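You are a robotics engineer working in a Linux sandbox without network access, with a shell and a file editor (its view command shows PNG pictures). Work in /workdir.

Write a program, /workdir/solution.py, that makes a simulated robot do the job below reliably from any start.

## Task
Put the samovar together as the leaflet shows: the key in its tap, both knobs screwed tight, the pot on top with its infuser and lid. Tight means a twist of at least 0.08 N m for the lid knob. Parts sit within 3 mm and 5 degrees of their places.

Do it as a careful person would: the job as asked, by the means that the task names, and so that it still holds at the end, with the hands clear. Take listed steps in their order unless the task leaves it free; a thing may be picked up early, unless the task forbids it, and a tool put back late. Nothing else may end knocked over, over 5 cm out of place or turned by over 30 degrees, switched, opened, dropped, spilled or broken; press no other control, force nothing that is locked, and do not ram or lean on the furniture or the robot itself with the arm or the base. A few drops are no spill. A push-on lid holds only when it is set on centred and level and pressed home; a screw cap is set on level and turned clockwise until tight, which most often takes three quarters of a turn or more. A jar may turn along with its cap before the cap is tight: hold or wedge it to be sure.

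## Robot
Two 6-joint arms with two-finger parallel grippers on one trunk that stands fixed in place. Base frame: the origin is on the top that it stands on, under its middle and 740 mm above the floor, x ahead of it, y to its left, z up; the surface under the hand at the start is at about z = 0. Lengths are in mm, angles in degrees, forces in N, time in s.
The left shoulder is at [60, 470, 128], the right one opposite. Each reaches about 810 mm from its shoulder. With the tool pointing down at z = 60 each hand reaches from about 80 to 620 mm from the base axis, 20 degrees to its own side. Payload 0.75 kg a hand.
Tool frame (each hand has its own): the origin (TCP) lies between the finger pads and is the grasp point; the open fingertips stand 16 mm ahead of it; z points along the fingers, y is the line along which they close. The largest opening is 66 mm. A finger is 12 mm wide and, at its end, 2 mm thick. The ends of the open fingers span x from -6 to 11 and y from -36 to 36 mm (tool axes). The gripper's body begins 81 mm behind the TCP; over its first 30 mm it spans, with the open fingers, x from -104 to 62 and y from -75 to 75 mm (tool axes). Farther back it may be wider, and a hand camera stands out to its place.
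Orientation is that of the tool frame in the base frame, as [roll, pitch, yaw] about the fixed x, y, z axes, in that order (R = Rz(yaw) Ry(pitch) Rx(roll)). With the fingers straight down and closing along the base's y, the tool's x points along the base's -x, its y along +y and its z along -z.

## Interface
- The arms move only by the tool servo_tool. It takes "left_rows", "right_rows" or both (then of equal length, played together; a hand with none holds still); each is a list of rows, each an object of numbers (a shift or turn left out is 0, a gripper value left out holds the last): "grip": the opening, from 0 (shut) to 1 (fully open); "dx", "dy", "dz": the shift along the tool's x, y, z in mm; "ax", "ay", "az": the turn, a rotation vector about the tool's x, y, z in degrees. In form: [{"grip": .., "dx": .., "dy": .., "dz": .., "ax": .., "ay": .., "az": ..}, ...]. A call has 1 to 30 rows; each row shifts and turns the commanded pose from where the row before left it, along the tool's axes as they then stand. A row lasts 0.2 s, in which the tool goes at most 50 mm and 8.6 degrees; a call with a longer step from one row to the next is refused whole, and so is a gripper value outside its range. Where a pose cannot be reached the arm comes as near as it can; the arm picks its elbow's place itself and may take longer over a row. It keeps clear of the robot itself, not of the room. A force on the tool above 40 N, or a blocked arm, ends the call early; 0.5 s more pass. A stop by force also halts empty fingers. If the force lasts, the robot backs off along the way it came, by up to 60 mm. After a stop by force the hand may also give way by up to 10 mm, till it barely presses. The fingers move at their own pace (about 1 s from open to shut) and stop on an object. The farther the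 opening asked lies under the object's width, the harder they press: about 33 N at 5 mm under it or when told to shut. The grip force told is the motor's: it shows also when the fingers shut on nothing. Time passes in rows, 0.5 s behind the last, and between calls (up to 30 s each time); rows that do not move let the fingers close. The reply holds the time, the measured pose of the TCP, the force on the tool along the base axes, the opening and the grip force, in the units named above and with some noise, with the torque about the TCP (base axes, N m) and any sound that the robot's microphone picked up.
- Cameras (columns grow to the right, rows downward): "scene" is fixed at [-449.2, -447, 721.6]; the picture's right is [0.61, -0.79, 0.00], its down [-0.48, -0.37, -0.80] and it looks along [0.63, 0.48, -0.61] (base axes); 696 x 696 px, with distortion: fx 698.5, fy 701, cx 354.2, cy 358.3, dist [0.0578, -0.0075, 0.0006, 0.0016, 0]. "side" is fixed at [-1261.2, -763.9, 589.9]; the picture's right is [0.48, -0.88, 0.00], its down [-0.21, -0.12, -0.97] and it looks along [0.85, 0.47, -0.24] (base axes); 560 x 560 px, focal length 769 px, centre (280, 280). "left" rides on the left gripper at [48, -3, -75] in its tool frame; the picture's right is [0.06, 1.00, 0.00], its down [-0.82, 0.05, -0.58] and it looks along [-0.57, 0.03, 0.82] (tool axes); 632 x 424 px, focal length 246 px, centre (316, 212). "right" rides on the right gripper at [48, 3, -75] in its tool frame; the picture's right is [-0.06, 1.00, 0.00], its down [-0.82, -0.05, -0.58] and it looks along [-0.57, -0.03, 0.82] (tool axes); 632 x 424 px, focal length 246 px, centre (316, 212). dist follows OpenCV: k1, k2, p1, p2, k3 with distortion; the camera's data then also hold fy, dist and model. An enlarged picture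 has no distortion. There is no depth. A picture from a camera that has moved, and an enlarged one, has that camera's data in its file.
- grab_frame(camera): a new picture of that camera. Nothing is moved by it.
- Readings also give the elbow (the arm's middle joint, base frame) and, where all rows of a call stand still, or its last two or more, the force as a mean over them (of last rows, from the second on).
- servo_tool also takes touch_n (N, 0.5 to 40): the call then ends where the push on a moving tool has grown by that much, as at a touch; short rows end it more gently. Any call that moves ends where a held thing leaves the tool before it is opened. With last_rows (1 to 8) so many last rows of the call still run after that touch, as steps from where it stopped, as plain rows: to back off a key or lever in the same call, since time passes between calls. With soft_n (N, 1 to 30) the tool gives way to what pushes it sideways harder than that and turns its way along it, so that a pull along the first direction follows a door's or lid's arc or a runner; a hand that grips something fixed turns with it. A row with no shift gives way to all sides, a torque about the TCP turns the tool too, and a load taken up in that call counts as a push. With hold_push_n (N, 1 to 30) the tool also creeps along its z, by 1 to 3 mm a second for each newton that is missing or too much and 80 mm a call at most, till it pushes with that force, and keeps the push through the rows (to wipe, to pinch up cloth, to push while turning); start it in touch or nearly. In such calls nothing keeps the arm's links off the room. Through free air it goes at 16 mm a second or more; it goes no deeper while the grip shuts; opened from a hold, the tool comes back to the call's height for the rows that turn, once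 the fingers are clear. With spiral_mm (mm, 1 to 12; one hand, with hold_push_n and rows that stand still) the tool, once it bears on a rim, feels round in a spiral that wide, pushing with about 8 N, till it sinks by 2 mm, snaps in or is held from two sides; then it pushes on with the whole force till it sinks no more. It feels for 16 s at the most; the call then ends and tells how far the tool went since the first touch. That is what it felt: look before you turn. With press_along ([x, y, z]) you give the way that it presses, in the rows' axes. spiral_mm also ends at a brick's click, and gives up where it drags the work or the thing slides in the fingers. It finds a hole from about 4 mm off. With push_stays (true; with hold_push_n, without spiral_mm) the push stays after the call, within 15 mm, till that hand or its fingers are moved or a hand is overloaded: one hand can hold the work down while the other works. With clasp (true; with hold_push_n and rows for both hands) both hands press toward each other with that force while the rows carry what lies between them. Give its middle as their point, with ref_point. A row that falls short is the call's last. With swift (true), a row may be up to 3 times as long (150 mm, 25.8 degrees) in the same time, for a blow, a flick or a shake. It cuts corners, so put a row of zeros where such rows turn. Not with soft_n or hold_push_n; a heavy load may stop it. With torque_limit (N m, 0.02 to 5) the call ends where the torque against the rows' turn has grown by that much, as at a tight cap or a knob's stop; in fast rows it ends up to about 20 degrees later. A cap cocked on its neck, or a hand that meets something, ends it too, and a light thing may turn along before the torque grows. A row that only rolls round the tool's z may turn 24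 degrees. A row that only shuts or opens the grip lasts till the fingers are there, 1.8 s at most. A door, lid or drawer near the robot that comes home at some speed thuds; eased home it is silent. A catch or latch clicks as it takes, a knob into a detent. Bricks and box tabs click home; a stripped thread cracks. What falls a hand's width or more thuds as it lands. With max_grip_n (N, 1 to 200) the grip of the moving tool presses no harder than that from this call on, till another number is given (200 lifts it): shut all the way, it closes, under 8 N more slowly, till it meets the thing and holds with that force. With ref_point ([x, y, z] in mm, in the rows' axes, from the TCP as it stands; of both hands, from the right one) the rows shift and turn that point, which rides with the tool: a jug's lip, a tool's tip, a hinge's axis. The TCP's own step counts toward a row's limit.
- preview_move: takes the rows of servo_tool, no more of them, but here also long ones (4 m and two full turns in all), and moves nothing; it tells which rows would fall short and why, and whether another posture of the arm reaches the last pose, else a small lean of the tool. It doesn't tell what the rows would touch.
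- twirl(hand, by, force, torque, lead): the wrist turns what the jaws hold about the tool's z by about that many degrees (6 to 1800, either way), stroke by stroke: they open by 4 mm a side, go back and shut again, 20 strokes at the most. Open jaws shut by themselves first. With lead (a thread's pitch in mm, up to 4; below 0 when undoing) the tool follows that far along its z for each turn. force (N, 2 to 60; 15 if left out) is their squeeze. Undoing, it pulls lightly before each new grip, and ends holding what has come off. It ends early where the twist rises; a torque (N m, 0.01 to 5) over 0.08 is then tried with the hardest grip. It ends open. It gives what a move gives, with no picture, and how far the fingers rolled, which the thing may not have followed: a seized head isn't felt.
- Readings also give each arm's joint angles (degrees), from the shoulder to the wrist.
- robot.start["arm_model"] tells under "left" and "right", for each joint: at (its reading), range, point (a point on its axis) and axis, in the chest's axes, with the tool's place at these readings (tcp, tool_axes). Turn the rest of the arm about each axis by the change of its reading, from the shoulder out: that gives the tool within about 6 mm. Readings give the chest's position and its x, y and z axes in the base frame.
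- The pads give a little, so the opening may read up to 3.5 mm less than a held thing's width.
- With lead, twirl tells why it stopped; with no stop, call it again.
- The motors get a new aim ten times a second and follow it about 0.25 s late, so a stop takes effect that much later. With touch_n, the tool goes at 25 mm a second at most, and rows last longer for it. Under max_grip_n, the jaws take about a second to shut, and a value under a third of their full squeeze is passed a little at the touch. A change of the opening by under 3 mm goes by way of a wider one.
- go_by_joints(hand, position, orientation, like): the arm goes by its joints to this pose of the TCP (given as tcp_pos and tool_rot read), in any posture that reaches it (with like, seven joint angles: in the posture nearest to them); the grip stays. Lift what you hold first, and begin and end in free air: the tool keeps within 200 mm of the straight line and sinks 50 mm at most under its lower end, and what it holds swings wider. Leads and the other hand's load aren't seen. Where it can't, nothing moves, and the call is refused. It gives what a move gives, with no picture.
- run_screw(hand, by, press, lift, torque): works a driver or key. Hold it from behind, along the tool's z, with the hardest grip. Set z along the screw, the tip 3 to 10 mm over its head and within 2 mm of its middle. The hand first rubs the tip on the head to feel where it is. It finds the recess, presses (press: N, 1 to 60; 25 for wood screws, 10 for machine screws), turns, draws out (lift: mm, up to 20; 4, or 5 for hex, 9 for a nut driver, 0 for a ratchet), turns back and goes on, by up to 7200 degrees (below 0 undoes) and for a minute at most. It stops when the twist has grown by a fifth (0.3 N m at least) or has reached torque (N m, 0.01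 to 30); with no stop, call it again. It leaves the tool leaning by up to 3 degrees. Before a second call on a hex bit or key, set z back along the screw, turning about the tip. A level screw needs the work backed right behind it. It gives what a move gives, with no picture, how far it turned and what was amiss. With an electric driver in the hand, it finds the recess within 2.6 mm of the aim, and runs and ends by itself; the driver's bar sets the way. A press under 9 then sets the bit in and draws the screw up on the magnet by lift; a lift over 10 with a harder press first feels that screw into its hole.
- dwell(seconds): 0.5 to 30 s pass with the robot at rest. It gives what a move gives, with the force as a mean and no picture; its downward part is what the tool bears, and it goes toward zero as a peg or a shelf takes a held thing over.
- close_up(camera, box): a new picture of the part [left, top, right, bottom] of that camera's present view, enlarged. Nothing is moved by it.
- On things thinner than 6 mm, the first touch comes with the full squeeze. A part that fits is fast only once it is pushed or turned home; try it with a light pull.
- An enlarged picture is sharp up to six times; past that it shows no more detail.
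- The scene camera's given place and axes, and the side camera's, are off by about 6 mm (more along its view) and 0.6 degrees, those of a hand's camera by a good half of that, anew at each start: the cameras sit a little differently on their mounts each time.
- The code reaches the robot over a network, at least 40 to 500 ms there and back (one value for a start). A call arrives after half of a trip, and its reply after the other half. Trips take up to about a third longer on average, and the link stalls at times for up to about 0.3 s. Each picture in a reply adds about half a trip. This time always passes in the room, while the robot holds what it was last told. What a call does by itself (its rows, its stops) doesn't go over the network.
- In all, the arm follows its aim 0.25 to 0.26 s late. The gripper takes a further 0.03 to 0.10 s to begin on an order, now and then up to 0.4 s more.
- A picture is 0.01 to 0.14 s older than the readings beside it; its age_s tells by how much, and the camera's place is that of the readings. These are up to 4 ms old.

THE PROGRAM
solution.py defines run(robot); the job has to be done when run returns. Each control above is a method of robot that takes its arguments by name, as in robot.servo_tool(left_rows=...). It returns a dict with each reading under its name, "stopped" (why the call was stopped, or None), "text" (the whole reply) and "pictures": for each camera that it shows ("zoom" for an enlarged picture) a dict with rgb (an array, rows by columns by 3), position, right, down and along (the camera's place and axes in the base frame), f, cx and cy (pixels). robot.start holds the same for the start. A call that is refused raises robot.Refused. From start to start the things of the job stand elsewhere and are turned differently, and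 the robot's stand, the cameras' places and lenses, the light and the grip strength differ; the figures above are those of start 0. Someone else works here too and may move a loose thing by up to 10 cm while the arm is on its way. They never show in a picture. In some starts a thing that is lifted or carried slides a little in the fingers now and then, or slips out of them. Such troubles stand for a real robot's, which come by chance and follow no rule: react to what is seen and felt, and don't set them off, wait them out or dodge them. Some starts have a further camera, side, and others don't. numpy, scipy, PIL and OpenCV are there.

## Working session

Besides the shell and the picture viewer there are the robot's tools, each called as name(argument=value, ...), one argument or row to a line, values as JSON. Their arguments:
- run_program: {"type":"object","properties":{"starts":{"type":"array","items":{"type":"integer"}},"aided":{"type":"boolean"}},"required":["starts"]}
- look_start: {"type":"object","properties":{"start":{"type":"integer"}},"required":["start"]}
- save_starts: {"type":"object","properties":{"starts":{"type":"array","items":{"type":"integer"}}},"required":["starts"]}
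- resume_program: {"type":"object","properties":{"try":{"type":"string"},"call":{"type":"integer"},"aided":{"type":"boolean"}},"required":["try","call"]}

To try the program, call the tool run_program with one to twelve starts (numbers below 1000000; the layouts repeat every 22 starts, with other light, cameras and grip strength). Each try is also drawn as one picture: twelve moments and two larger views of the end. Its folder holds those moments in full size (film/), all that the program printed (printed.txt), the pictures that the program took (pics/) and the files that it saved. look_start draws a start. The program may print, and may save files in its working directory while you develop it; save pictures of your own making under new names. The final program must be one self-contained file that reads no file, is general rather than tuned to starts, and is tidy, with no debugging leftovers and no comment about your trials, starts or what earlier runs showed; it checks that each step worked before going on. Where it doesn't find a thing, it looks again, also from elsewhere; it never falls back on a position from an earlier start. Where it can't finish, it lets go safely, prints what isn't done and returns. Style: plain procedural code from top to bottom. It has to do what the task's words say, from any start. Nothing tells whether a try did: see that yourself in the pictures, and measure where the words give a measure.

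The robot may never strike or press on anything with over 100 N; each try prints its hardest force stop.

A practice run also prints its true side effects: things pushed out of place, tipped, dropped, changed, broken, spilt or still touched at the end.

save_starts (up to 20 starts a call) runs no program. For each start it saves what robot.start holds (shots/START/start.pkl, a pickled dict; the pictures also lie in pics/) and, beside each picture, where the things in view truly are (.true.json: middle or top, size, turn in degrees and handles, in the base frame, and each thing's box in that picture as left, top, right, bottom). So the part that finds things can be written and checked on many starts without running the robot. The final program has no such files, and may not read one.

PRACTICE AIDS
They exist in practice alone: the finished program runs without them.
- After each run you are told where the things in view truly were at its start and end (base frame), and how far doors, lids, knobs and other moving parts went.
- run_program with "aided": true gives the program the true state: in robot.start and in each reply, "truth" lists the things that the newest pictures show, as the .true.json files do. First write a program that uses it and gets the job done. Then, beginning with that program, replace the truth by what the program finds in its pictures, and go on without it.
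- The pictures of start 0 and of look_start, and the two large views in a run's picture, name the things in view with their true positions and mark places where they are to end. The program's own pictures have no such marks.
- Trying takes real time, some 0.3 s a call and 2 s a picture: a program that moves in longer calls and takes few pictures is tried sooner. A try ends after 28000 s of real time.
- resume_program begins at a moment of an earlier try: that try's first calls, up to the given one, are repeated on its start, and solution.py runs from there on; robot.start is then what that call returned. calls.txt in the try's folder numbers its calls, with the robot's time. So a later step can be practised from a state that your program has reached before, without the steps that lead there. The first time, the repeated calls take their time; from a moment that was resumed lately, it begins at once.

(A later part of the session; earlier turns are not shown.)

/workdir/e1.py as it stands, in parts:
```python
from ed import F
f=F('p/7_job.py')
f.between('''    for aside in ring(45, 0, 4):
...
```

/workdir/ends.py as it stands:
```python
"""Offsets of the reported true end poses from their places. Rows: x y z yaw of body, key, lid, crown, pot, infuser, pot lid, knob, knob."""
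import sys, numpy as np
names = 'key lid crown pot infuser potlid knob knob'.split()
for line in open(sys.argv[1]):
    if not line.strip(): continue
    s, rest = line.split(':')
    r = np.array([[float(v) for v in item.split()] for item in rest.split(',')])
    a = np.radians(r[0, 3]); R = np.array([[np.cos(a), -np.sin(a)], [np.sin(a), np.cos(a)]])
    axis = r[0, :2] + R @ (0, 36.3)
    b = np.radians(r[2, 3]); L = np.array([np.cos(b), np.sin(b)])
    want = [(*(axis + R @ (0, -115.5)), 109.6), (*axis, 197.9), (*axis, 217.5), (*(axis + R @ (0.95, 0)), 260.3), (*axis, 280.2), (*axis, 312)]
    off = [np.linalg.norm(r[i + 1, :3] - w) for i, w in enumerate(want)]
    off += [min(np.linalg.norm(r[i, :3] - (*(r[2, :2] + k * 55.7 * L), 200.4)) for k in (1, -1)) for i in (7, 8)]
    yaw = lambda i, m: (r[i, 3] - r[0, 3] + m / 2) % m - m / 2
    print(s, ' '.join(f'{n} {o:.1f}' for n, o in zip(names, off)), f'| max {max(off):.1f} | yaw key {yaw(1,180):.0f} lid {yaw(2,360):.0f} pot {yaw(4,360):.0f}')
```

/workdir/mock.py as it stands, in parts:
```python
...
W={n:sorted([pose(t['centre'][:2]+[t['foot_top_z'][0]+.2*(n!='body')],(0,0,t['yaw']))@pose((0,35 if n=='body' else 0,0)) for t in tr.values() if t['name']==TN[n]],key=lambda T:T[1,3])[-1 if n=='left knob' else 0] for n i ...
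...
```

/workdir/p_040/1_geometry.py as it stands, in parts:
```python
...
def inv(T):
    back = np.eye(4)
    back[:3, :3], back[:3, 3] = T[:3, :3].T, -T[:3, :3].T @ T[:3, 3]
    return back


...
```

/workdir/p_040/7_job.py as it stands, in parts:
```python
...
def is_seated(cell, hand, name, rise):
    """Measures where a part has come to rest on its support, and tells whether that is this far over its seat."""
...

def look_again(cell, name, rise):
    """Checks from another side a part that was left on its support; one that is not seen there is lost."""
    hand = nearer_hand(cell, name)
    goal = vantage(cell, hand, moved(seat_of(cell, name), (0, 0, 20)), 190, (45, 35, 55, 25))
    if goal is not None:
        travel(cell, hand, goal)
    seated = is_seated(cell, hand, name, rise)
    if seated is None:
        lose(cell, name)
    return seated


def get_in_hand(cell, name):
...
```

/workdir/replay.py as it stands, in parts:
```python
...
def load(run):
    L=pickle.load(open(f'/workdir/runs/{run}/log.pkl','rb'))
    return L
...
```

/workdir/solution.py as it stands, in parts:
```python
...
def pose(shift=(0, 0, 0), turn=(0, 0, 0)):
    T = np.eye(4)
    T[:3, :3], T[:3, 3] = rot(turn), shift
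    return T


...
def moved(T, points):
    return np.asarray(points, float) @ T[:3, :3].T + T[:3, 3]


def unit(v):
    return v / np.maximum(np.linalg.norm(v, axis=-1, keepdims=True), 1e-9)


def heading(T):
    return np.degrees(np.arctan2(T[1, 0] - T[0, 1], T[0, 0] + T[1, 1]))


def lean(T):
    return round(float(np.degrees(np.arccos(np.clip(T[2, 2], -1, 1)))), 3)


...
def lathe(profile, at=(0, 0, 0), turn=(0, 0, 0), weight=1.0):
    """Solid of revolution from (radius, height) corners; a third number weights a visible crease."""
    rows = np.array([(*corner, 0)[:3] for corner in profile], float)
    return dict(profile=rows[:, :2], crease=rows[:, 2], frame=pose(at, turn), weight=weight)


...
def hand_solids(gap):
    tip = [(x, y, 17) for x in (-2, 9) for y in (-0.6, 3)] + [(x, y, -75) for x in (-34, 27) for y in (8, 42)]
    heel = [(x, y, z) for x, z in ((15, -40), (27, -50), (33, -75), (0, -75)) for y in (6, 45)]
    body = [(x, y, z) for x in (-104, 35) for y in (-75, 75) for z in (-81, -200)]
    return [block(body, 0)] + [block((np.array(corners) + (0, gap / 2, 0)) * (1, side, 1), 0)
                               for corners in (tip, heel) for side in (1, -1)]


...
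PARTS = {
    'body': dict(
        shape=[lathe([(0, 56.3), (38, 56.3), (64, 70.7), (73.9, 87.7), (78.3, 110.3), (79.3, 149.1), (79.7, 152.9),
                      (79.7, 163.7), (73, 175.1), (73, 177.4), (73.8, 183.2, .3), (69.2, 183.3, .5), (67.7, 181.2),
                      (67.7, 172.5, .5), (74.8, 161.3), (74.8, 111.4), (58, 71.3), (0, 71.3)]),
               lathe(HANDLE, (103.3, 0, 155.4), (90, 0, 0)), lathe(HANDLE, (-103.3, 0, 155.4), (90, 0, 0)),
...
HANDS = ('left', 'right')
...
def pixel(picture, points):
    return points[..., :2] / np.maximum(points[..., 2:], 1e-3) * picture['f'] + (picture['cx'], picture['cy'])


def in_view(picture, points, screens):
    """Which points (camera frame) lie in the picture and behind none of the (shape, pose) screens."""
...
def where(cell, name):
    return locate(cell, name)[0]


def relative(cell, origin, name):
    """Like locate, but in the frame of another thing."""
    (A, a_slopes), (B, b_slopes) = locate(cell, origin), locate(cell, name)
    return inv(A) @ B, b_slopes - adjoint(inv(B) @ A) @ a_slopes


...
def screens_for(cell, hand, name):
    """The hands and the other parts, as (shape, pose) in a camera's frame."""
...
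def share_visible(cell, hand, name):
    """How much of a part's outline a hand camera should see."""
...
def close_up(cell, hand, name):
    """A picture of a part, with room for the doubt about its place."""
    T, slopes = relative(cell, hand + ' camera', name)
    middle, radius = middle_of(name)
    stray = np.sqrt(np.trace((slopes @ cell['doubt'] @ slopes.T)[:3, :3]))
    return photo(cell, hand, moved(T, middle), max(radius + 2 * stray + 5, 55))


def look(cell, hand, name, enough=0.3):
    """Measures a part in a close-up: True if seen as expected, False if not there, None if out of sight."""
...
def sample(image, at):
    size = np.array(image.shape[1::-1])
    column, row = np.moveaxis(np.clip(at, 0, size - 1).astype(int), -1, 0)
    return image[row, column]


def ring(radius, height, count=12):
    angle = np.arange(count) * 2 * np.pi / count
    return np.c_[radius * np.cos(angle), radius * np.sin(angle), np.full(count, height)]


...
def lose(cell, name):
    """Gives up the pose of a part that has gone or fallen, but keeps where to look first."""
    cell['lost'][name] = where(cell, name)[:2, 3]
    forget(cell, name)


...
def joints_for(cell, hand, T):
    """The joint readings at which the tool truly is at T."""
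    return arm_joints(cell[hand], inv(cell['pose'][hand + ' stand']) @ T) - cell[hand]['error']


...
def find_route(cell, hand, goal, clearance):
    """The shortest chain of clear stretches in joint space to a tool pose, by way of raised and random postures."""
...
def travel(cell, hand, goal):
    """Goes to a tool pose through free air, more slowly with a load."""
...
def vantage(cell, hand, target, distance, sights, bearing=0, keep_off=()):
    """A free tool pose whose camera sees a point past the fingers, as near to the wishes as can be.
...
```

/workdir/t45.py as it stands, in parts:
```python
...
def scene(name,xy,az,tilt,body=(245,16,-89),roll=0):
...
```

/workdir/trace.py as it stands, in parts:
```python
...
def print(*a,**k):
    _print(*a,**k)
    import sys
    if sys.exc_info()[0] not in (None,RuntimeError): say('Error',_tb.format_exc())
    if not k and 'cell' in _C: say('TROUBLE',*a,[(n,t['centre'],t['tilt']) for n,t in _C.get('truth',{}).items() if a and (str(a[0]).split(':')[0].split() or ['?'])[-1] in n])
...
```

```bash
cd /workdir; cat > ends040.txt <<'E'
242: 208 15 92 -90, 129 15 110 -90, 244 16 198 -91, 244 16 217 26, 246 15 260 -91, 245 17 280 173, 246 17 312 -157, 243 -40 200 86, 246 72 200 -82
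248: 229 -3 92 -85, 150 -11 110 -85, 265 0 198 -84, 265 0 217 156, 265 0 260 -85, 264 1 280 8, 264 0 312 166, 271 -56 200 70, 260 56 200 -67
249: 212 10 92 -88, 132 6 110 -88, 247 10 198 -89, 247 10 217 10, 248 9 260 -89, 248 11 280 165, 248 11 312 5, 246 66 200 92, 248 -46 200 38
250: 201 11 92 -92, 122 14 110 -92, 238 9 198 -92, 238 9 217 23, 238 8 260 -93, 237 10 280 -3, 238 9 312 172, 235 -47 200 84, 240 65 200 -96
251: 217 -11 92 -90, 137 -11 110 -91, 254 -12 198 -90, 254 -12 217 118, 254 -13 260 -90, 254 -12 280 6, 254 -13 312 38, 254 -68 200 115, 254 44 200 -59
252: 221 -10 92 -89, 142 -12 110 -89, 257 -10 198 -89, 257 -9 217 -176, 256 -10 260 -89, 256 -9 280 25, 257 -9 312 21, 258 -66 200 -79, 256 46 200 -79
253: 198 29 92 -92, 118 31 110 -92, 233 26 198 -94, 233 27 217 31, 234 25 260 -94, 234 27 280 156, 233 26 312 -172, 230 -30 200 72, 237 82 200 -93
254: 203 31 92 -88, 125 29 110 -88, 240 33 198 -89, 240 33 217 31, 241 32 260 -89, 240 32 280 165, 239 32 312 -144, 241 -23 200 83, 238 89 200 -69
256: 198 -4 92 -87, 119 -9 110 -86, 235 -2 198 -86, 235 -2 217 -164, 234 -3 260 -88, 234 -1 280 164, 235 -1 312 -163, 232 54 200 79, 239 -58 200 21
257: 198 -2 92 -93, 119 2 110 -92, 235 -3 198 -91, 235 -4 217 36, 235 -5 260 -92, 236 -4 280 13, 236 -5 312 -167, 234 -59 200 81, 235 53 200 -71
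258: 202 37 92 -91, 122 38 110 -91, 238 36 198 -92, 238 36 217 15, 238 34 260 -91, 238 34 280 174, 237 34 312 -137, 236 -20 200 124, 240 92 200 -66
E
python ends.py ends040.txt; python joint.py 040; awk '{print $1,$2,$4}' runs/040_start255/calls.txt | sed -n '690,867p' | grep -v servo | tr '\n' ';' | cut -c1-2500; echo; ls runs/040_start255/pics/*.png | tail -75 | xargs -n1 basename | tr '\n' ' '
```

```text
242 key 0.4 lid 1.0 crown 1.2 pot 2.0 infuser 2.1 potlid 2.6 knob 0.5 knob 1.1 | max 2.6 | yaw key 0 lid -1 pot -1
248 key 1.2 lid 0.3 crown 0.6 pot 0.9 infuser 1.4 potlid 1.2 knob 0.7 knob 1.1 | max 1.4 | yaw key 0 lid 1 pot 0
249 key 1.6 lid 1.8 crown 1.9 pot 1.4 infuser 0.4 potlid 0.4 knob 0.5 knob 0.5 | max 1.9 | yaw key 0 lid -1 pot -1
250 key 0.5 lid 1.0 crown 1.1 pot 1.1 infuser 0.4 potlid 1.0 knob 1.2 knob 0.5 | max 1.2 | yaw key 0 lid 0 pot -1
251 key 0.9 lid 1.2 crown 1.3 pot 1.3 infuser 1.2 potlid 2.1 knob 0.5 knob 0.5 | max 2.1 | yaw key -1 lid 0 pot 0
252 key 0.8 lid 0.7 crown 0.7 pot 1.4 infuser 1.4 potlid 0.5 knob 0.5 knob 0.5 | max 1.4 | yaw key 0 lid 0 pot 0
253 key 1.2 lid 2.2 crown 1.6 pot 1.8 infuser 0.8 potlid 2.2 knob 1.1 knob 0.6 | max 2.2 | yaw key 0 lid -2 pot -2
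254 key 1.4 lid 1.0 crown 1.1 pot 1.8 infuser 0.8 potlid 0.4 knob 0.5 knob 1.1 | max 1.8 | yaw key 0 lid -1 pot -1
256 key 0.9 lid 0.8 crown 0.9 pot 0.4 infuser 1.1 potlid 1.3 knob 1.1 knob 0.6 | max 1.3 | yaw key 1 lid 1 pot -1
257 key 0.4 lid 1.2 crown 0.9 pot 0.9 infuser 1.8 potlid 2.1 knob 0.5 knob 1.1 | max 2.1 | yaw key 1 lid 2 pot 1
258 key 1.0 lid 0.5 crown 0.7 pot 1.5 infuser 2.4 potlid 2.7 knob 0.5 knob 0.5 | max 2.7 | yaw key 0 lid -1 pot 0
242 lid 0.4/1.0/1.7 crown 0.4/1.2/1.9 pot 1.2/1.9/2.6 infuser 1.4/2.1/2.9 potlid 1.9/2.6/3.3 | crown-lid >= 0.1
248 lid 0.1/0.4/0.8 crown 0.1/0.5/1.0 pot 0.4/0.9/1.5 infuser 0.8/1.5/2.1 potlid 0.5/1.1/1.8 | crown-lid >= 0.1
249 lid 1.1/1.5/2.0 crown 0.9/1.5/2.1 pot 0.7/1.3/1.9 infuser 0.1/0.5/0.9 potlid 0.1/0.5/0.9 | crown-lid >= 0.1
250 lid 0.3/0.9/1.5 crown 0.4/1.1/1.8 pot 0.4/1.1/1.8 infuser 0.2/0.7/1.3 potlid 0.4/1.1/1.8 | crown-lid >= 0.1
251 lid 0.9/1.5/2.1 crown 0.8/1.5/2.2 pot 0.9/1.6/2.2 infuser 0.8/1.5/2.2 potlid 1.6/2.3/3.0 | crown-lid >= 0.1
252 lid 0.3/0.8/1.3 crown 0.2/0.6/1.1 pot 0.9/1.5/2.1 infuser 0.8/1.5/2.1 potlid 0.2/0.7/1.3 | crown-lid >= 0.4
253 lid 1.3/1.8/2.4 crown 0.8/1.3/1.9 pot 1.2/1.8/2.5 infuser 0.3/0.8/1.5 potlid 1.3/2.0/2.7 | crown-lid >= 0.4
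254 lid 0.3/0.7/1.4 crown 0.2/0.8/1.5 pot 0.8/1.4/2.0 infuser 0.2/0.6/1.1 potlid 0.4/1.0/1.5 | crown-lid >= 0.1
256 lid 0.6/1.1/1.6 crown 0.3/0.9/1.5 pot 0.2/0.6/1.1 infuser 0.6/1.2/1.9 potlid 0.7/1.4/2.0 | crown-lid >= 0.1
257 lid 0.4/1.0/1.6 crown 0.2/0.8/1.4 pot 0.3/0.9/1.5 infuser 1.1/1.8/2.4 potlid 1.4/2.1/2.8 | crown-lid >= 0.4
258 lid 0.1/0.5/1.1 crown 0.2/0.6/1.2 pot 0.7/1.5/2.2 infuser 1.7/2.4/3.2 potlid 1.8/2.6/3.3 | crown-lid >= 0.1
690 1179.4 close_up;691 1180.0 close_up;695 1193.1 close_up;698 1197.3 close_up;707 1211.1 close_up;714 1237.7 close_up;715 1238.3 close_up;716 1239.0 close_up;720 1249.1 close_up;722 1252.8 close_up;723 1253.3 close_up;725 1257.0 close_up;726 1257.5 close_up;727 1258.0 close_up;728 1258.5 close_up;729 1259.0 close_up;730 1259.5 close_up;731 1260.1 close_up;733 1264.4 close_up;734 1264.8 close_up;735 1265.3 close_up;736 1265.8 close_up;737 1266.3 close_up;738 1266.8 close_up;739 1267.3 close_up;740 1267.9 close_up;744 1280.3 close_up;747 1284.4 close_up;760 1303.5 close_up;763 1319.5 close_up;764 1322.1 close_up;765 1322.5 close_up;766 1323.2 close_up;767 1323.7 close_up;771 1329.0 close_up;772 1329.5 close_up;773 1330.0 close_up;774 1330.5 close_up;790 1353.4 close_up;791 1353.8 close_up;793 1357.4 close_up;794 1357.8 close_up;795 1358.3 close_up;796 1358.8 close_up;797 1359.3 close_up;798 1359.9 close_up;799 1360.7 close_up;800 1361.4 close_up;802 1365.0 close_up;803 1365.5 close_up;804 1366.0 close_up;805 1366.4 close_up;806 1366.9 close_up;807 1367.4 close_up;808 1367.9 close_up;812 1378.0 close_up;816 1383.4 close_up;827 1400.7 close_up;828 1401.2 close_up;829 1401.6 close_up;830 1402.1 close_up;831 1402.6 close_up;832 1403.0 close_up;833 1403.9 close_up;836 1407.1 close_up;839 1410.4 close_up;842 1413.6 close_up;845 1416.8 close_up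;848 1422.0 close_up;849 1422.5 close_up;851 1426.3 close_up;852 1426.9 close_up;853 1427.3 close_up;854 1427.8 close_up;855 1428.4 close_up;856 1428.9 close_up;857 1429.5 close_up;859 1433.4 close_up;860 1433.9 close_up;861 1434.4 close_up;862 1434.8 close_up;863 1435.3 close_up;864 1435.8 close_up;865 1436.4 close_up;

784_zoom.png 785_zoom.png 787_zoom.png 788_zoom.png 789_zoom.png 790_zoom.png 791_zoom.png 792_zoom.png 793_zoom.png 795_zoom.png 796_zoom.png 797_zoom.png 798_zoom.png 799_zoom.png 800_zoom.png 801_zoom.png 802_zoom.png 806_zoom.png 809_zoom.png 822_zoom.png 826_zoom.png 827_zoom.png 828_zoom.png 829_zoom.png 830_zoom.png 834_zoom.png 835_zoom.png 836_zoom.png 837_zoom.png 853_zoom.png 854_zoom.png 856_zoom.png 857_zoom.png 858_zoom.png 859_zoom.png 860_zoom.png 861_zoom.png 862_zoom.png 863_zoom.png 865_zoom.png 866_zoom.png 867_zoom.png 868_zoom.png 869_zoom.png 870_zoom.png 871_zoom.png 875_zoom.png 880_zoom.png 891_zoom.png 892_zoom.png 893_zoom.png 894_zoom.png 895_zoom.png 896_zoom.png 897_zoom.png 900_zoom.png 903_zoom.png 906_zoom.png 909_zoom.png 912_zoom.png 913_zoom.png 915_zoom.png 916_zoom.png 917_zoom.png 918_zoom.png 919_zoom.png 920_zoom.png 921_zoom.png 923_zoom.png 924_zoom.png 925_zoom.png 926_zoom.png 927_zoom.png 928_zoom.png 929_zoom.png 
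```

```bash
cd /workdir; python - <<'E'
import glob,cv2,numpy as np
fs=sorted(glob.glob('runs/040_start255/pics/*.png'),key=lambda f:int(f.split('/')[-1].split('_')[0]))[-72:]
ims=[]
for f in fs:
    im=cv2.resize(cv2.imread(f),(200,134)); cv2.putText(im,f.split('/')[-1][:-4],(3,12),0,.4,(0,255,255),1); ims.append(im)
cv2.imwrite('v/a.png',np.vstack([np.hstack(ims[k:k+8]) for k in range(0,72,8)]))
E
grep -n "def look(" -A32 solution.py; grep -n "def colour_masks" -A16 solution.py; grep -n "def in_view" -A10 solution.py; grep -n "def screens_for" -A12 solution.py; grep -n "def photo" -A22 solution.py; grep -n "def sample" -A8 solution.py
```

```text
672:def look(cell, hand, name, enough=0.3):
673-    """Measures a part in a close-up: True if seen as expected, False if not there, None if out of sight."""
674-    visible = share_visible(cell, hand, name)
675-    if visible < enough:
676-        return None
677-    picture = close_up(cell, hand, name)
678-    share, finding = match_part(cell, hand, picture, name)
679-    if share < SURE_FIT and (visible > 0.4 or share < GOOD_FIT):
680-        doubt = cell['doubt'].copy()
681-        loosen(cell, hand, PLAY)
682-        loosen(cell, name, held_doubt(name, 1.2) if name != 'body' else spread(1.2, 1.2, 0, 0, 0, 2))
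683-        wider = match_part(cell, hand, picture, name)
684-        if wider[0] > share + 0.1:
685-            share, finding = wider
686-        else:
687-            cell['doubt'] = doubt
688-    if share > GOOD_FIT:
689-        learn(cell, *finding)
690-    return bool(share > GOOD_FIT)
691-
692-
693-def measure_load(cell, hand, name):
694-    """Measures the part in the hand; if it fits worse than before, it may have slid or swung. False if not seen."""
695-    loosen(cell, name, held_doubt(name, 0.3))
696-    picture, pad = close_up(cell, hand, name), np.array(PARTS[name]['pad'])
697-    T, doubt, up, trials = cell['pose'][name], cell['doubt'], where(cell, hand)[2, :3], []
698-    changes = [(pose(), 0), (pose(), 1.5), (pose(), 4)]
699-    changes += [(pose(pad, (0, swing, 0)) @ pose(-pad), 3) for swing in (-15, 15, -30, 30, -48, 48)]
700-    changes += [(pose(rise * up + (aside, 0, 0)), 3) for rise in (-8, 0, 7, 12, 17) for aside in (-6, 0, 6)]
701-    for change, slide in changes:
702-        cell['pose'][name], cell['doubt'] = change @ T, doubt.copy()
703-        loosen(cell, name, held_doubt(name, slide))
704-        share, finding = match_part(cell, hand, picture, name)
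727:def colour_masks(picture):
728-    r, g, b = cv2.GaussianBlur(picture['rgb'], (0, 0), 0.8).astype(float).transpose(2, 0, 1) + 1
729-    most, least = np.max([r, g, b], 0), np.min([r, g, b], 0)
730-    green = (g > 1.04 * r) & (g > 1.02 * b)
731-    return dict(green=green, brass=(b < 0.6 * g) & (g < 1.15 * r), blue=b > 1.1 * r,
732-                white=(least > 0.6 * most) & (most > 95) & ~green, grey=(least > 0.55 * most) & (g < 1.1 * r),
733-                dark=(most < 110) & (least > 0.5 * most) & (g < 1.1 * r))
734-
735-
736-def sample(image, at):
737-    size = np.array(image.shape[1::-1])
738-    column, row = np.moveaxis(np.clip(at, 0, size - 1).astype(int), -1, 0)
739-    return image[row, column]
740-
741-
742-def ring(radius, height, count=12):
743-    angle = np.arange(count) * 2 * np.pi / count
299:def in_view(picture, points, screens):
300-    """Which points (camera frame) lie in the picture and behind none of the (shape, pose) screens."""
301-    at = pixel(picture, points)
302-    seen = (points[:, 2] > 10) & (at > 3).all(1) & (at < np.array(picture['rgb'].shape[1::-1]) - 3).all(1)
303-    for shape, T in screens:
304-        for solid in shape:
305-            back = inv(T @ solid['frame'])
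306-            seen[seen] = ~hides(solid, moved(back, points[seen]), back[:3, 3])
307-    return seen
308-
309-
609:def screens_for(cell, hand, name):
610-    """The hands and the other parts, as (shape, pose) in a camera's frame."""
611-    view = inv(where(cell, hand + ' camera'))
612-    screens = [(hand_solids(cell[h]['gap']), view @ where(cell, h)) for h in HANDS]
613-    for other in parts_known(cell):
614-        if other != name and {other, name} not in ({'tap', 'body'}, {'key', 'holder'}):
615-            screens.append((shape_of(cell, other), view @ where(cell, other)))
616-    if name == 'tap':
617-        screens.append((PARTS['body']['shape'][:1], view @ where(cell, 'body')))
618-    return screens
619-
620-
621-def sight_doubt(T, middle, across, along, turn):
581:def photo(cell, hand, middle=None, radius=0):
582-    """A picture from a hand camera: the whole view, or a close-up of a ball (camera frame)."""
583-    if middle is None:
584-        picture = cell['robot'].grab_frame(camera=hand)['pictures'][hand]
585-    else:
586-        whole = cell['robot'].start['pictures'][hand]
587-        size = np.array(whole['rgb'].shape[1::-1])
588-        depth = max(middle[2], 30)
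589-        share = radius * whole['f'] * max(np.linalg.norm(middle), 30) / depth ** 2 / (size[1] / 2)
590-        half = np.clip(share, 1 / 6, 1) * size / 2
591-        centre = np.clip(pixel(whole, middle), half, size - half)
592-        box = [int(round(v)) for v in (*(centre - half), *(centre + half))]
593-        picture = cell['robot'].close_up(camera=hand, box=box)['pictures']['zoom']
594-    note_joints(cell, hand, read_camera(picture) @ inv(cell[hand]['mount']))
595-    return picture
596-
597-
598-def in_holder(cell, name):
599-    """Whether a part is the key standing in its holder."""
600-    if name != 'key' or not is_loose(cell, name) or lean(cell['pose'][name]) > FALLEN:
601-        return False
602-    return 'holder' not in cell['pose'] or bool(np.hypot(*between(where(cell, 'holder'), where(cell, name))[:2]) < 14)
603-
736:def sample(image, at):
737-    size = np.array(image.shape[1::-1])
738-    column, row = np.moveaxis(np.clip(at, 0, size - 1).astype(int), -1, 0)
739-    return image[row, column]
740-
741-
742-def ring(radius, height, count=12):
743-    angle = np.arange(count) * 2 * np.pi / count
744-    return np.c_[radius * np.cos(angle), radius * np.sin(angle), np.full(count, height)]
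```

View /workdir/v/a.png

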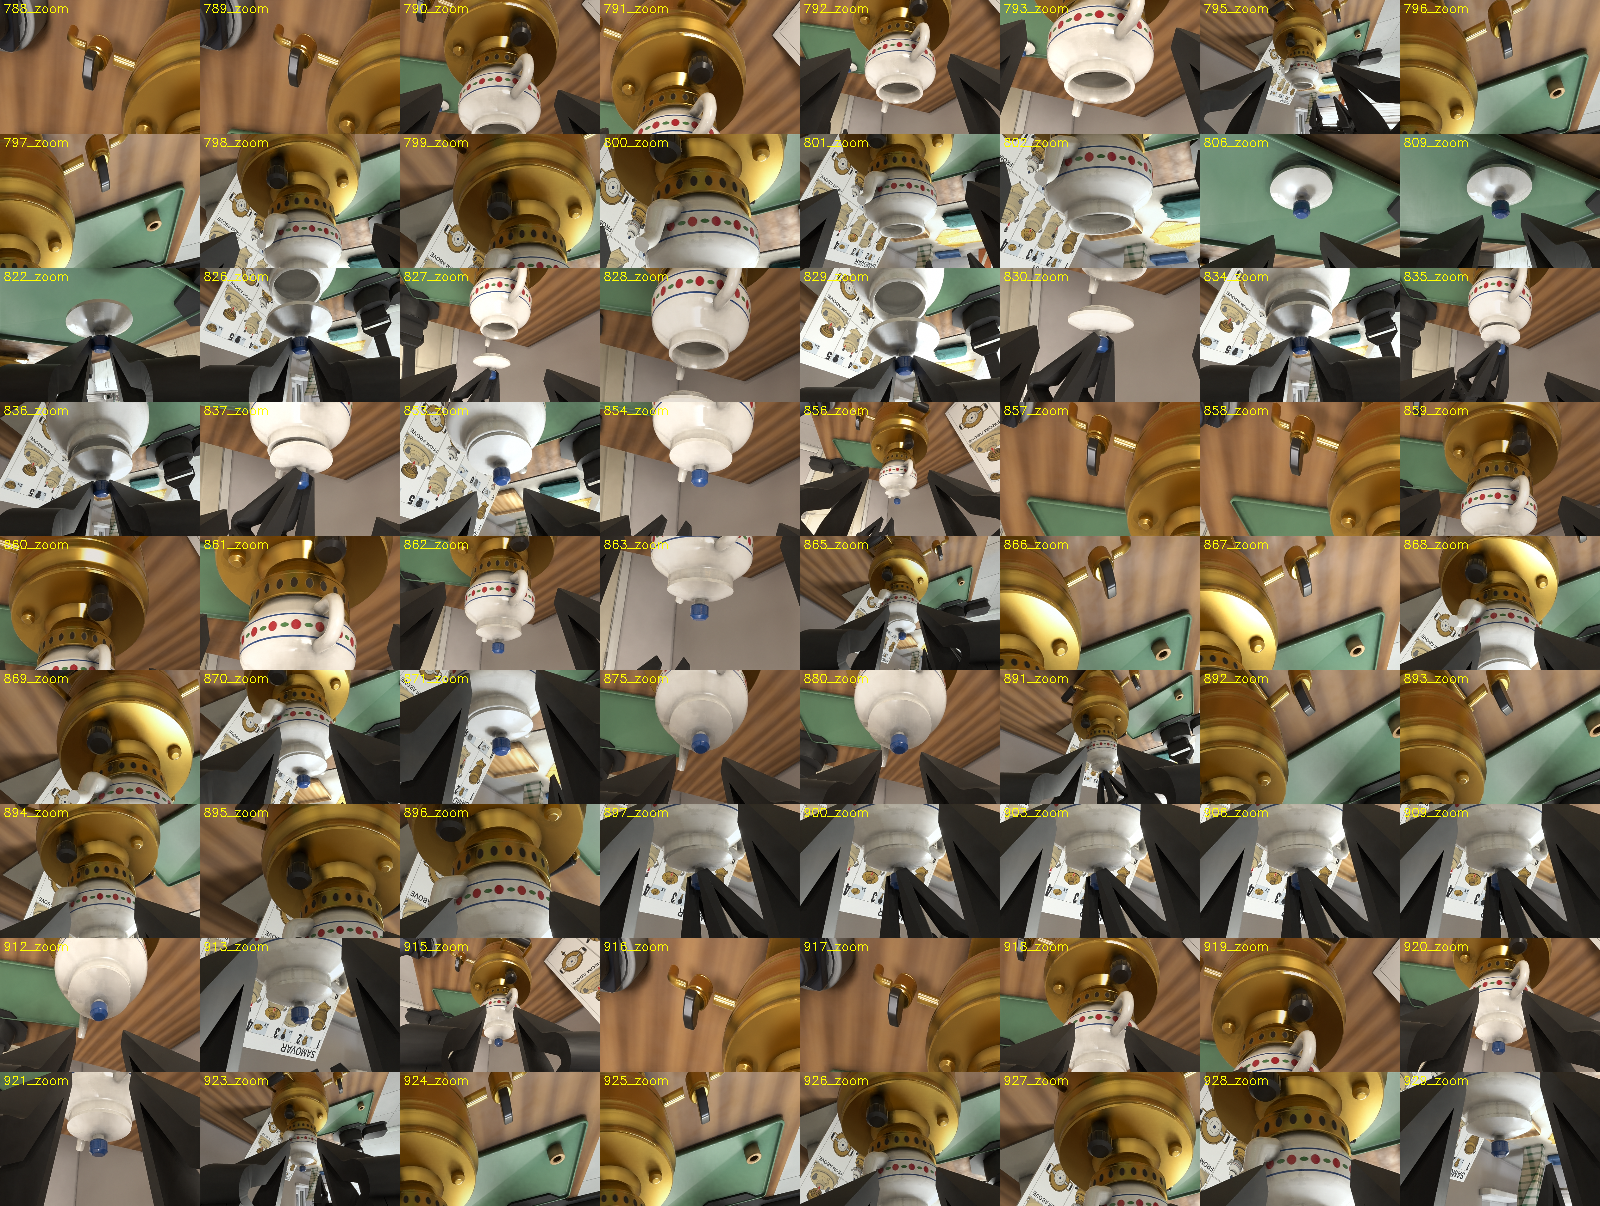

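```bash
cd /workdir; python - <<'E'
import glob,cv2,numpy as np
fs=sorted(glob.glob('runs/040_start255/pics/*.png'),key=lambda f:int(f.split('/')[-1].split('_')[0]))[-96:-72]
ims=[]
for f in fs:
    im=cv2.resize(cv2.imread(f),(266,178)); cv2.putText(im,f.split('/')[-1][:-4],(3,12),0,.45,(0,255,255),1); ims.append(im)
cv2.imwrite('v/a.png',np.vstack([np.hstack(ims[k:k+6]) for k in range(0,24,6)]))
E
ls runs/*/log.pkl | wc -l; ls runs/*/log.pkl | sed 's/_start.*//' | uniq -c | tail -12 | tr '\n' ' '; grep -n "def close_up" -A10 solution.py; grep -n "def match_part" -A22 solution.py; grep -n "^GOOD_FIT\|^SURE_FIT\|GOOD_FIT, " solution.py
```

```text
147
      1 runs/024       1 runs/025      12 runs/026      12 runs/027       5 runs/028      12 runs/029      12 runs/030       8 runs/031       6 runs/034       6 runs/035       8 runs/036      12 runs/038 664:def close_up(cell, hand, name):
665-    """A picture of a part, with room for the doubt about its place."""
666-    T, slopes = relative(cell, hand + ' camera', name)
667-    middle, radius = middle_of(name)
668-    stray = np.sqrt(np.trace((slopes @ cell['doubt'] @ slopes.T)[:3, :3]))
669-    return photo(cell, hand, moved(T, middle), max(radius + 2 * stray + 5, 55))
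670-
671-
672-def look(cell, hand, name, enough=0.3):
673-    """Measures a part in a close-up: True if seen as expected, False if not there, None if out of sight."""
674-    visible = share_visible(cell, hand, name)
637:def match_part(cell, hand, picture, name, search=None):
638-    """Fits a part where it is expected. Returns the share found and the arguments for learn."""
639-    T, slopes = relative(cell, hand + ' camera', name)
640-    middle = middle_of(name)[0]
641-    distance, vague = np.linalg.norm(moved(T, middle)), 0.15 / PARTS[name]['size']
642-    model = sight_doubt(T, middle, 0.15 + 0.001 * distance, distance * (0.002 + vague), 0.15 + np.degrees(vague))
643-    expected = slopes @ cell['doubt'] @ slopes.T + model
644-    twist, left, share = fit(picture, shape_of(cell, name), T, expected, screens_for(cell, hand, name), search)
645-    return share, (slopes, expected, twist, left)
646-
647-
648-def held_doubt(name, scale):
649-    """Covariance of a part's sliding and swinging about the point where it is held."""
650-    about = adjoint(pose(PARTS[name].get('grip', (0, 0, 0))))
651-    return scale ** 2 * about @ spread(1, 1, 1, 2, 2, 2 if PARTS[name]['symmetry'] else 0.01) @ about.T
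652-
653-
654-def share_visible(cell, hand, name):
655-    """How much of a part's outline a hand camera should see."""
656-    whole = cell['robot'].start['pictures'][hand]
657-    T = relative(cell, hand + ' camera', name)[0]
658-    shape = shape_of(cell, name)
659-    endless = dict(whole, rgb=np.broadcast_to(0, (4000, 4000, 3)), cx=2000, cy=2000)
578:GOOD_FIT, SURE_FIT = 0.34, 0.52  # shares of an outline that lie on edges
```

View /workdir/v/a.png

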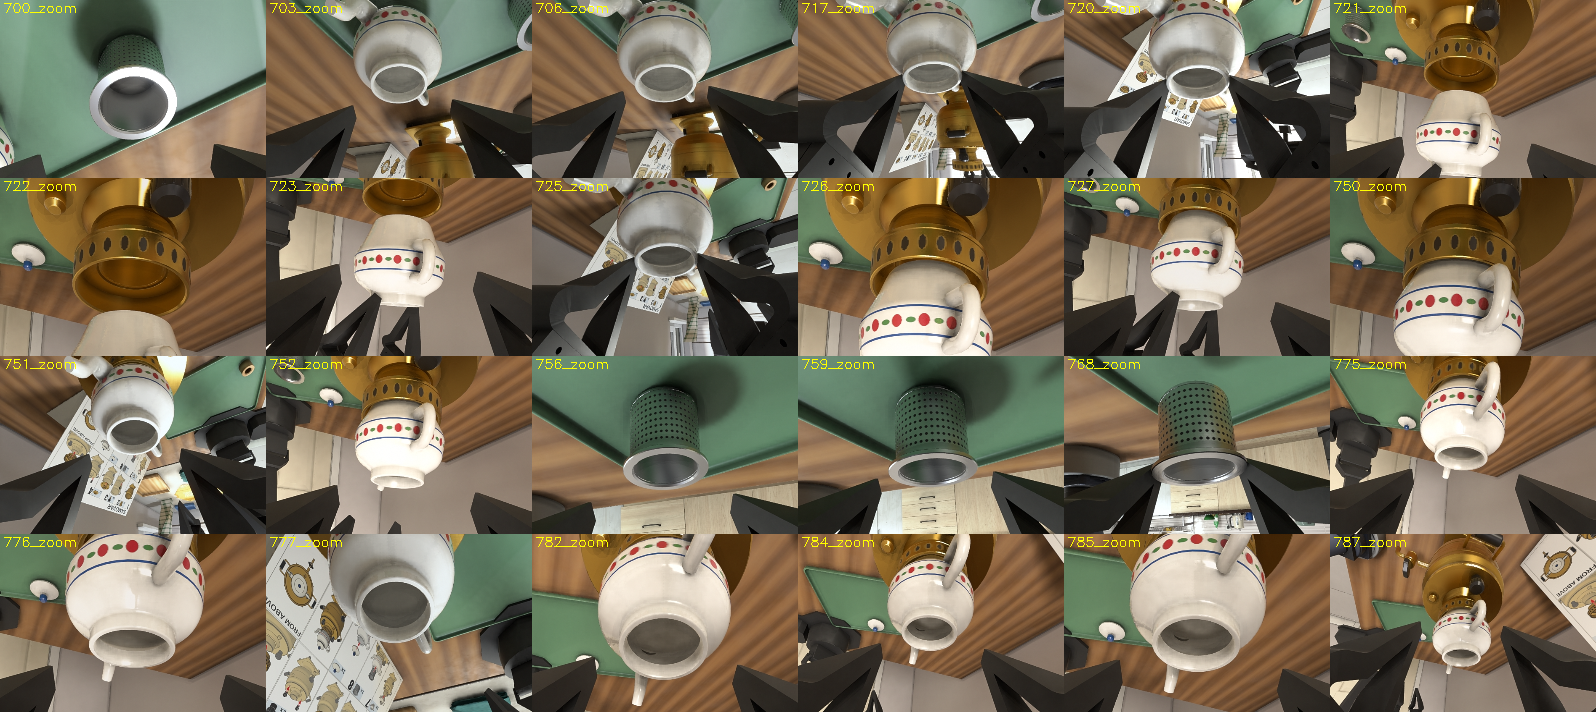

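```bash
cd /workdir; cat > t48.py <<'E'
import os,sys,pickle,glob
os.environ['OPENBLAS_NUM_THREADS']='1'
exec(compile(open('/workdir/solution.py').read(),'solution.py','exec'))
from multiprocessing import Pool
def feat(e,P):
    pic=dict(e['pic'],rgb=cv2.imdecode(e['pic']['rgb'],1)); hands=[(hand_solids(e['gaps'][h]),e['poses'][h]) for h in HANDS]
    g=pic['rgb'].astype(float).mean(2)
    mouth=moved(P,np.r_[ring(6,81),ring(12,81),ring(16,81)]); sh=moved(P,np.r_[ring(33,66.5,36),ring(38,62,36)])
    a=in_view(pic,mouth,hands); b=in_view(pic,sh,hands+[([lathe([(0,0),(28,0),(42,35),(42,47),(40,57),(27.3,68),(27.3,82),(0,82)])],P)])
    if a.sum()<18 or b.sum()<10: return None
    v=-unit(moved(P,(0,0,81)))@P[:3,2]
    return np.median(sample(g,pixel(pic,mouth[a])))/np.median(sample(g,pixel(pic,sh[b]))),np.degrees(np.arccos(v))
def one(f):
    out=[]
    for e in pickle.load(open(f,'rb')):
        par=e['parent']
        if e['share']<.45 or e['name'] not in('pot','infuser') or par.get('pot')!='crown' or par.get('pot lid') is not None or par.get('infuser') in HANDS: continue
        pos=par.get('infuser')=='pot'
        if e['name']=='infuser' and not pos: continue
        P=e['fit'] if e['name']=='pot' else e['fit']@pose((0,0,-37.6))
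        r=feat(e,P)
        if r: out.append((pos,*r,f.split('/')[1]))
    return out
if __name__=='__main__':
    fs=[f for r in ('026','027','029','030','031','036') for f in glob.glob(f'runs/{r}_*/log.pkl')]
    R=sum(Pool(2).map(one,fs),[]); pickle.dump(R,open('/tmp/mouth.pkl','wb'))
    for lo,hi in ((0,35),(35,50),(50,62),(62,90)):
        for pos in (True,False):
            x=[r[1] for r in R if r[0]==pos and lo<=r[2]<hi]
            if x: print(lo,hi,'infuser' if pos else 'empty  ',len(x),np.percentile(x,(0,2,10,50,90,98,100)).round(2))
E
time timeout 150 python t48.py
```

```text
0 35 infuser 4 [0.31 0.31 0.32 0.36 0.4  0.4  0.4 ]
35 50 infuser 52 [0.23 0.25 0.27 0.36 0.38 0.43 0.67]
35 50 empty   33 [0.28 0.29 0.32 0.34 0.39 0.4  0.4 ]
50 62 infuser 215 [0.22 0.24 0.27 0.33 0.39 0.44 0.7 ]
50 62 empty   14 [0.3  0.3  0.3  0.35 0.43 0.44 0.44]
62 90 infuser 414 [0.2  0.26 0.29 0.4  0.55 0.61 0.65]
62 90 empty   53 [0.56 0.81 0.86 0.9  0.97 1.   1.01]
real	0m7.939s
user	0m11.137s
sys	0m2.528s
```

```bash
cd /workdir; python - <<'E'
s=open('t48.py').read()
s=s.replace("mouth=moved(P,np.r_[ring(6,81),ring(12,81),ring(16,81)]);","w=np.r_[ring(22,77,36),ring(22,75,36),ring(22,73,36)]; eye=inv(P)[:3,3]; mouth=moved(P,w[unit(w[:,:2])@unit(eye[:2])<-0.7]);")
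s=s.replace("a.sum()<18","a.sum()<10")
open('t49.py','w').write(s)
E
timeout 100 python t49.py; python - <<'E'
import pickle
R=pickle.load(open('/tmp/mouth.pkl','rb'))
print([(round(r[1],2),round(r[2]),r[3]) for r in sorted((r for r in R if r[0]),key=lambda r:-r[1])[:10]])
print([(round(r[1],2),round(r[2]),r[3]) for r in sorted((r for r in R if not r[0]),key=lambda r:r[1])[:8]])
E
```

```text
0 35 infuser 4 [0.34 0.34 0.35 0.39 0.41 0.41 0.41]
35 50 infuser 52 [0.26 0.29 0.3  0.38 0.42 0.43 0.69]
35 50 empty   33 [0.4  0.41 0.43 0.49 0.57 0.59 0.63]
50 62 infuser 215 [0.24 0.26 0.29 0.34 0.41 0.44 0.71]
50 62 empty   14 [0.43 0.44 0.46 0.52 0.6  0.71 0.75]
62 90 infuser 414 [0.22 0.26 0.3  0.41 0.56 0.62 0.67]
62 90 empty   53 [0.56 0.79 0.82 0.86 0.94 0.97 1.01]
[(np.float64(0.71), 50, '029_start108'), (np.float64(0.7), 61, '029_start108'), (np.float64(0.69), 48, '029_start108'), (np.float64(0.67), 70, '029_start110'), (np.float64(0.67), 69, '029_start110'), (np.float64(0.66), 70, '029_start110'), (np.float64(0.66), 70, '029_start110'), (np.float64(0.65), 70, '029_start110'), (np.float64(0.65), 69, '029_start110'), (np.float64(0.65), 61, '029_start108')]
[(np.float64(0.4), 46, '030_start116'), (np.float64(0.41), 50, '027_start22'), (np.float64(0.42), 44, '027_start36'), (np.float64(0.42), 44, '027_start30'), (np.float64(0.43), 45, '029_start103'), (np.float64(0.43), 55, '031_start170'), (np.float64(0.43), 46, '030_start115'), (np.float64(0.44), 49, '029_start110')]
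```

```bash
cd /workdir; python - <<'E'
f='p/7_job.py'; s=open(f).read()
s=s.replace('''def look_again(cell, name, rise):
''','''def pot_is_empty(cell, hand):
    """Whether a flat view into the pot's neck shows white china, not the infuser's steel: their rims look alike."""
    goal = vantage(cell, hand, moved(where(cell, 'pot'), (0, 0, 80)), 190, (70, 75, 65))
    if goal is not None:
        travel(cell, hand, goal)
    look(cell, hand, 'pot')
    picture, T = close_up(cell, hand, 'pot'), relative(cell, hand + ' camera', 'pot')[0]
    wall, shoulder, toward = ring(22, 75, 72), ring(35, 65, 72), unit(inv(T)[:3, 3] * (1, 1, 0))
    inside, outside = [np.median(sample(picture['rgb'], pixel(picture, moved(T, points))).mean(1))
                       for points in (wall[wall @ toward < -15], shoulder[shoulder @ toward > 0])]
    return inside > 0.73 * outside


def look_again(cell, name, rise):
''')
s=s.replace('''    seated = is_seated(cell, hand, name, rise)
    if seated is None:
        lose(cell, name)
    return seated
''','''    seated = is_seated(cell, hand, name, rise)
    if seated is None or (name == 'infuser' and pot_is_empty(cell, hand)):
        lose(cell, name)
        return False
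    return seated
''')
open(f,'w').write(s)
E
./build.sh final; awk 'length>120' solution.py | wc -l
cat > t50.py <<'E'
import json,glob
from t45 import *
import t45
G=t45.__dict__
def judge(pic,P):
    keep={k:G[k] for k in ('vantage','look','close_up','relative','where')}
    G.update(vantage=lambda *a:None,look=lambda *a:True,close_up=lambda *a:pic,relative=lambda *a:(P,0),where=lambda *a:pose())
    try: return bool(G['pot_is_empty'](None,'right'))
    finally: G.update(keep)
n={}
for f in [f for r in ('026','027','029','030','031','036') for f in glob.glob(f'runs/{r}_*/log.pkl')]:
    for e in pickle.load(open(f,'rb')):
        par=e['parent']
        if e['share']<.45 or e['name']!='pot' or par.get('pot')!='crown' or par.get('pot lid') is not None or par.get('infuser') in HANDS: continue
        P=e['fit']; pic=dict(e['pic'],rgb=cv2.imdecode(e['pic']['rgb'],1))
        if not in_view(pic,moved(P,np.r_[ring(27,80),ring(35,65)]),[(hand_solids(e['gaps'][h]),e['poses'][h]) for h in HANDS]).all(): continue
        v=np.degrees(np.arccos(-unit(moved(P,(0,0,81)))@P[:3,2]))
        k=('flat' if v>62 else 'steep','infuser in' if par.get('infuser')=='pot' else 'empty','says empty' if judge(pic,P) else 'says full'); n[k]=n.get(k,0)+1
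print(*sorted(n.items()),sep='\n')
for body in ((232,28,-92),(270,1,-90),(240,37,-86),(261,-6,-88)):
    c=scene('pot lid',(180,-320),0,0,body)
    for h in HANDS:
        g=vantage(c,h,moved(where(c,'pot'),(0,0,80)),190,(70,75,65))
        if g is None: print(body,h,None); continue
        eye=(g@c[h]['mount'])[:3,3]-moved(where(c,'pot'),(0,0,80)); ok=len(find_route(c,h,g,22)); c[h]['joints'],j=joints_for(c,h,g),c[h]['joints']
        print(body,h,'angle',round(np.degrees(np.arccos(unit(eye)[2]))),'route',ok,'visible',round(share_visible(c,h,'pot'),2)); c[h]['joints']=j
E
timeout 120 python t50.py; for d in runs/040_start*; do echo -n "$(stat -c %y $d/film.png | cut -c12-16) "; done; echo; for d in runs/040_start*; do echo -n "$(stat -c %y $d/pics/$(ls $d/pics | head -1) | cut -c12-16) "; done; echo
```

```text
0
(('flat', 'empty', 'says empty'), 39)
(('flat', 'empty', 'says full'), 1)
(('flat', 'infuser in', 'says full'), 81)
(('steep', 'empty', 'says full'), 47)
(('steep', 'infuser in', 'says full'), 175)
(232, 28, -92) left angle 70 route 2 visible 0.46
(232, 28, -92) right angle 70 route 2 visible 0.49
(270, 1, -90) left angle 70 route 2 visible 0.46
(270, 1, -90) right angle 70 route 2 visible 0.47
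(240, 37, -86) left angle 70 route 2 visible 0.47
(240, 37, -86) right angle 70 route 2 visible 0.47
(261, -6, -88) left angle 70 route 2 visible 0.47
(261, -6, -88) right angle 70 route 2 visible 0.47
00:00 00:00 00:00 00:00 00:00 00:00 00:00 00:00 00:00 00:00 00:00 00:00 
00:00 00:00 00:00 00:00 00:00 00:00 00:00 00:00 00:00 00:00 00:00 00:00 
```

```bash
cd /workdir; cat > t51.py <<'E'
from t45 import *
import t45
G=t45.__dict__
for body in ((232,28,-92),(270,1,-90),(240,37,-86)):
    c=scene('pot lid',(180,-320),0,0,body)
    for h in HANDS:
        j=c[h]['joints']; g=vantage(c,h,moved(where(c,'pot'),(0,0,80)),190,(70,75,65)); c[h]['joints']=joints_for(c,h,g)
        T=relative(c,h+' camera','pot')[0]; to=unit(inv(T)[:3,3]*(1,1,0)); w,s=ring(22,75,72),ring(35,65,72)
        print(body,h,[in_view(R.start['pictures'][h],moved(T,p),screens_for(c,h,None)[:2]).mean() for p in (w[w@to<-15],s[s@to>0])]); c[h]['joints']=j
E
timeout 60 python t51.py
cat > mock_extra.py <<'E'
_C={}; _nc=new_cell
def new_cell(r): _C['cell']=_nc(r); return _C['cell']
def likely_headings(cell,hand,picture,name,guess): return [guess if lean(guess) or not PARTS[name]['symmetry'] else pose(guess[:3,3],(0,0,heading(W[name])))]
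_pe=pot_is_empty
def pot_is_empty(c,h): print('pot_is_empty ran ->',_pe(c,h)); return False
_lg=let_go; _once=[1]
def let_go(c,h,n):
    _lg(c,h,n)
    if n=='infuser' and _once: _once.pop(); raise RuntimeError('test mishap')
E
ONLY=1 timeout 100 python mock.py 0 none:infuser; rm mock_extra.py; python -c "import solution; print('ok')"; diff solution_040.py solution.py; rm -rf p_041; cp -r p p_041; cp solution.py solution_041.py
```

```text
(232, 28, -92) left [np.float64(1.0), np.float64(1.0)]
(232, 28, -92) right [np.float64(1.0), np.float64(1.0)]
(270, 1, -90) left [np.float64(1.0), np.float64(1.0)]
(270, 1, -90) right [np.float64(1.0), np.float64(1.0)]
(240, 37, -86) left [np.float64(1.0), np.float64(1.0)]
(240, 37, -86) right [np.float64(1.0), np.float64(1.0)]
infuser: test mishap
pot_is_empty ran -> True
The samovar is put together.
calls 56 pics 47 sim 119 cpu 15 ['pot lid'] [['none', 'infuser']]
ok
1704a1705,1717
> def pot_is_empty(cell, hand):
>     """Whether a flat view into the pot's neck shows white china, not the infuser's steel: their rims look alike."""
>     goal = vantage(cell, hand, moved(where(cell, 'pot'), (0, 0, 80)), 190, (70, 75, 65))
>     if goal is not None:
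>         travel(cell, hand, goal)
>     look(cell, hand, 'pot')
>     picture, T = close_up(cell, hand, 'pot'), relative(cell, hand + ' camera', 'pot')[0]
>     wall, shoulder, toward = ring(22, 75, 72), ring(35, 65, 72), unit(inv(T)[:3, 3] * (1, 1, 0))
>     inside, outside = [np.median(sample(picture['rgb'], pixel(picture, moved(T, points))).mean(1))
>                        for points in (wall[wall @ toward < -15], shoulder[shoulder @ toward > 0])]
>     return inside > 0.73 * outside
> 
> 
1712c1725
<     if seated is None:
---
>     if seated is None or (name == 'infuser' and pot_is_empty(cell, hand)):
1713a1727
>         return False
```

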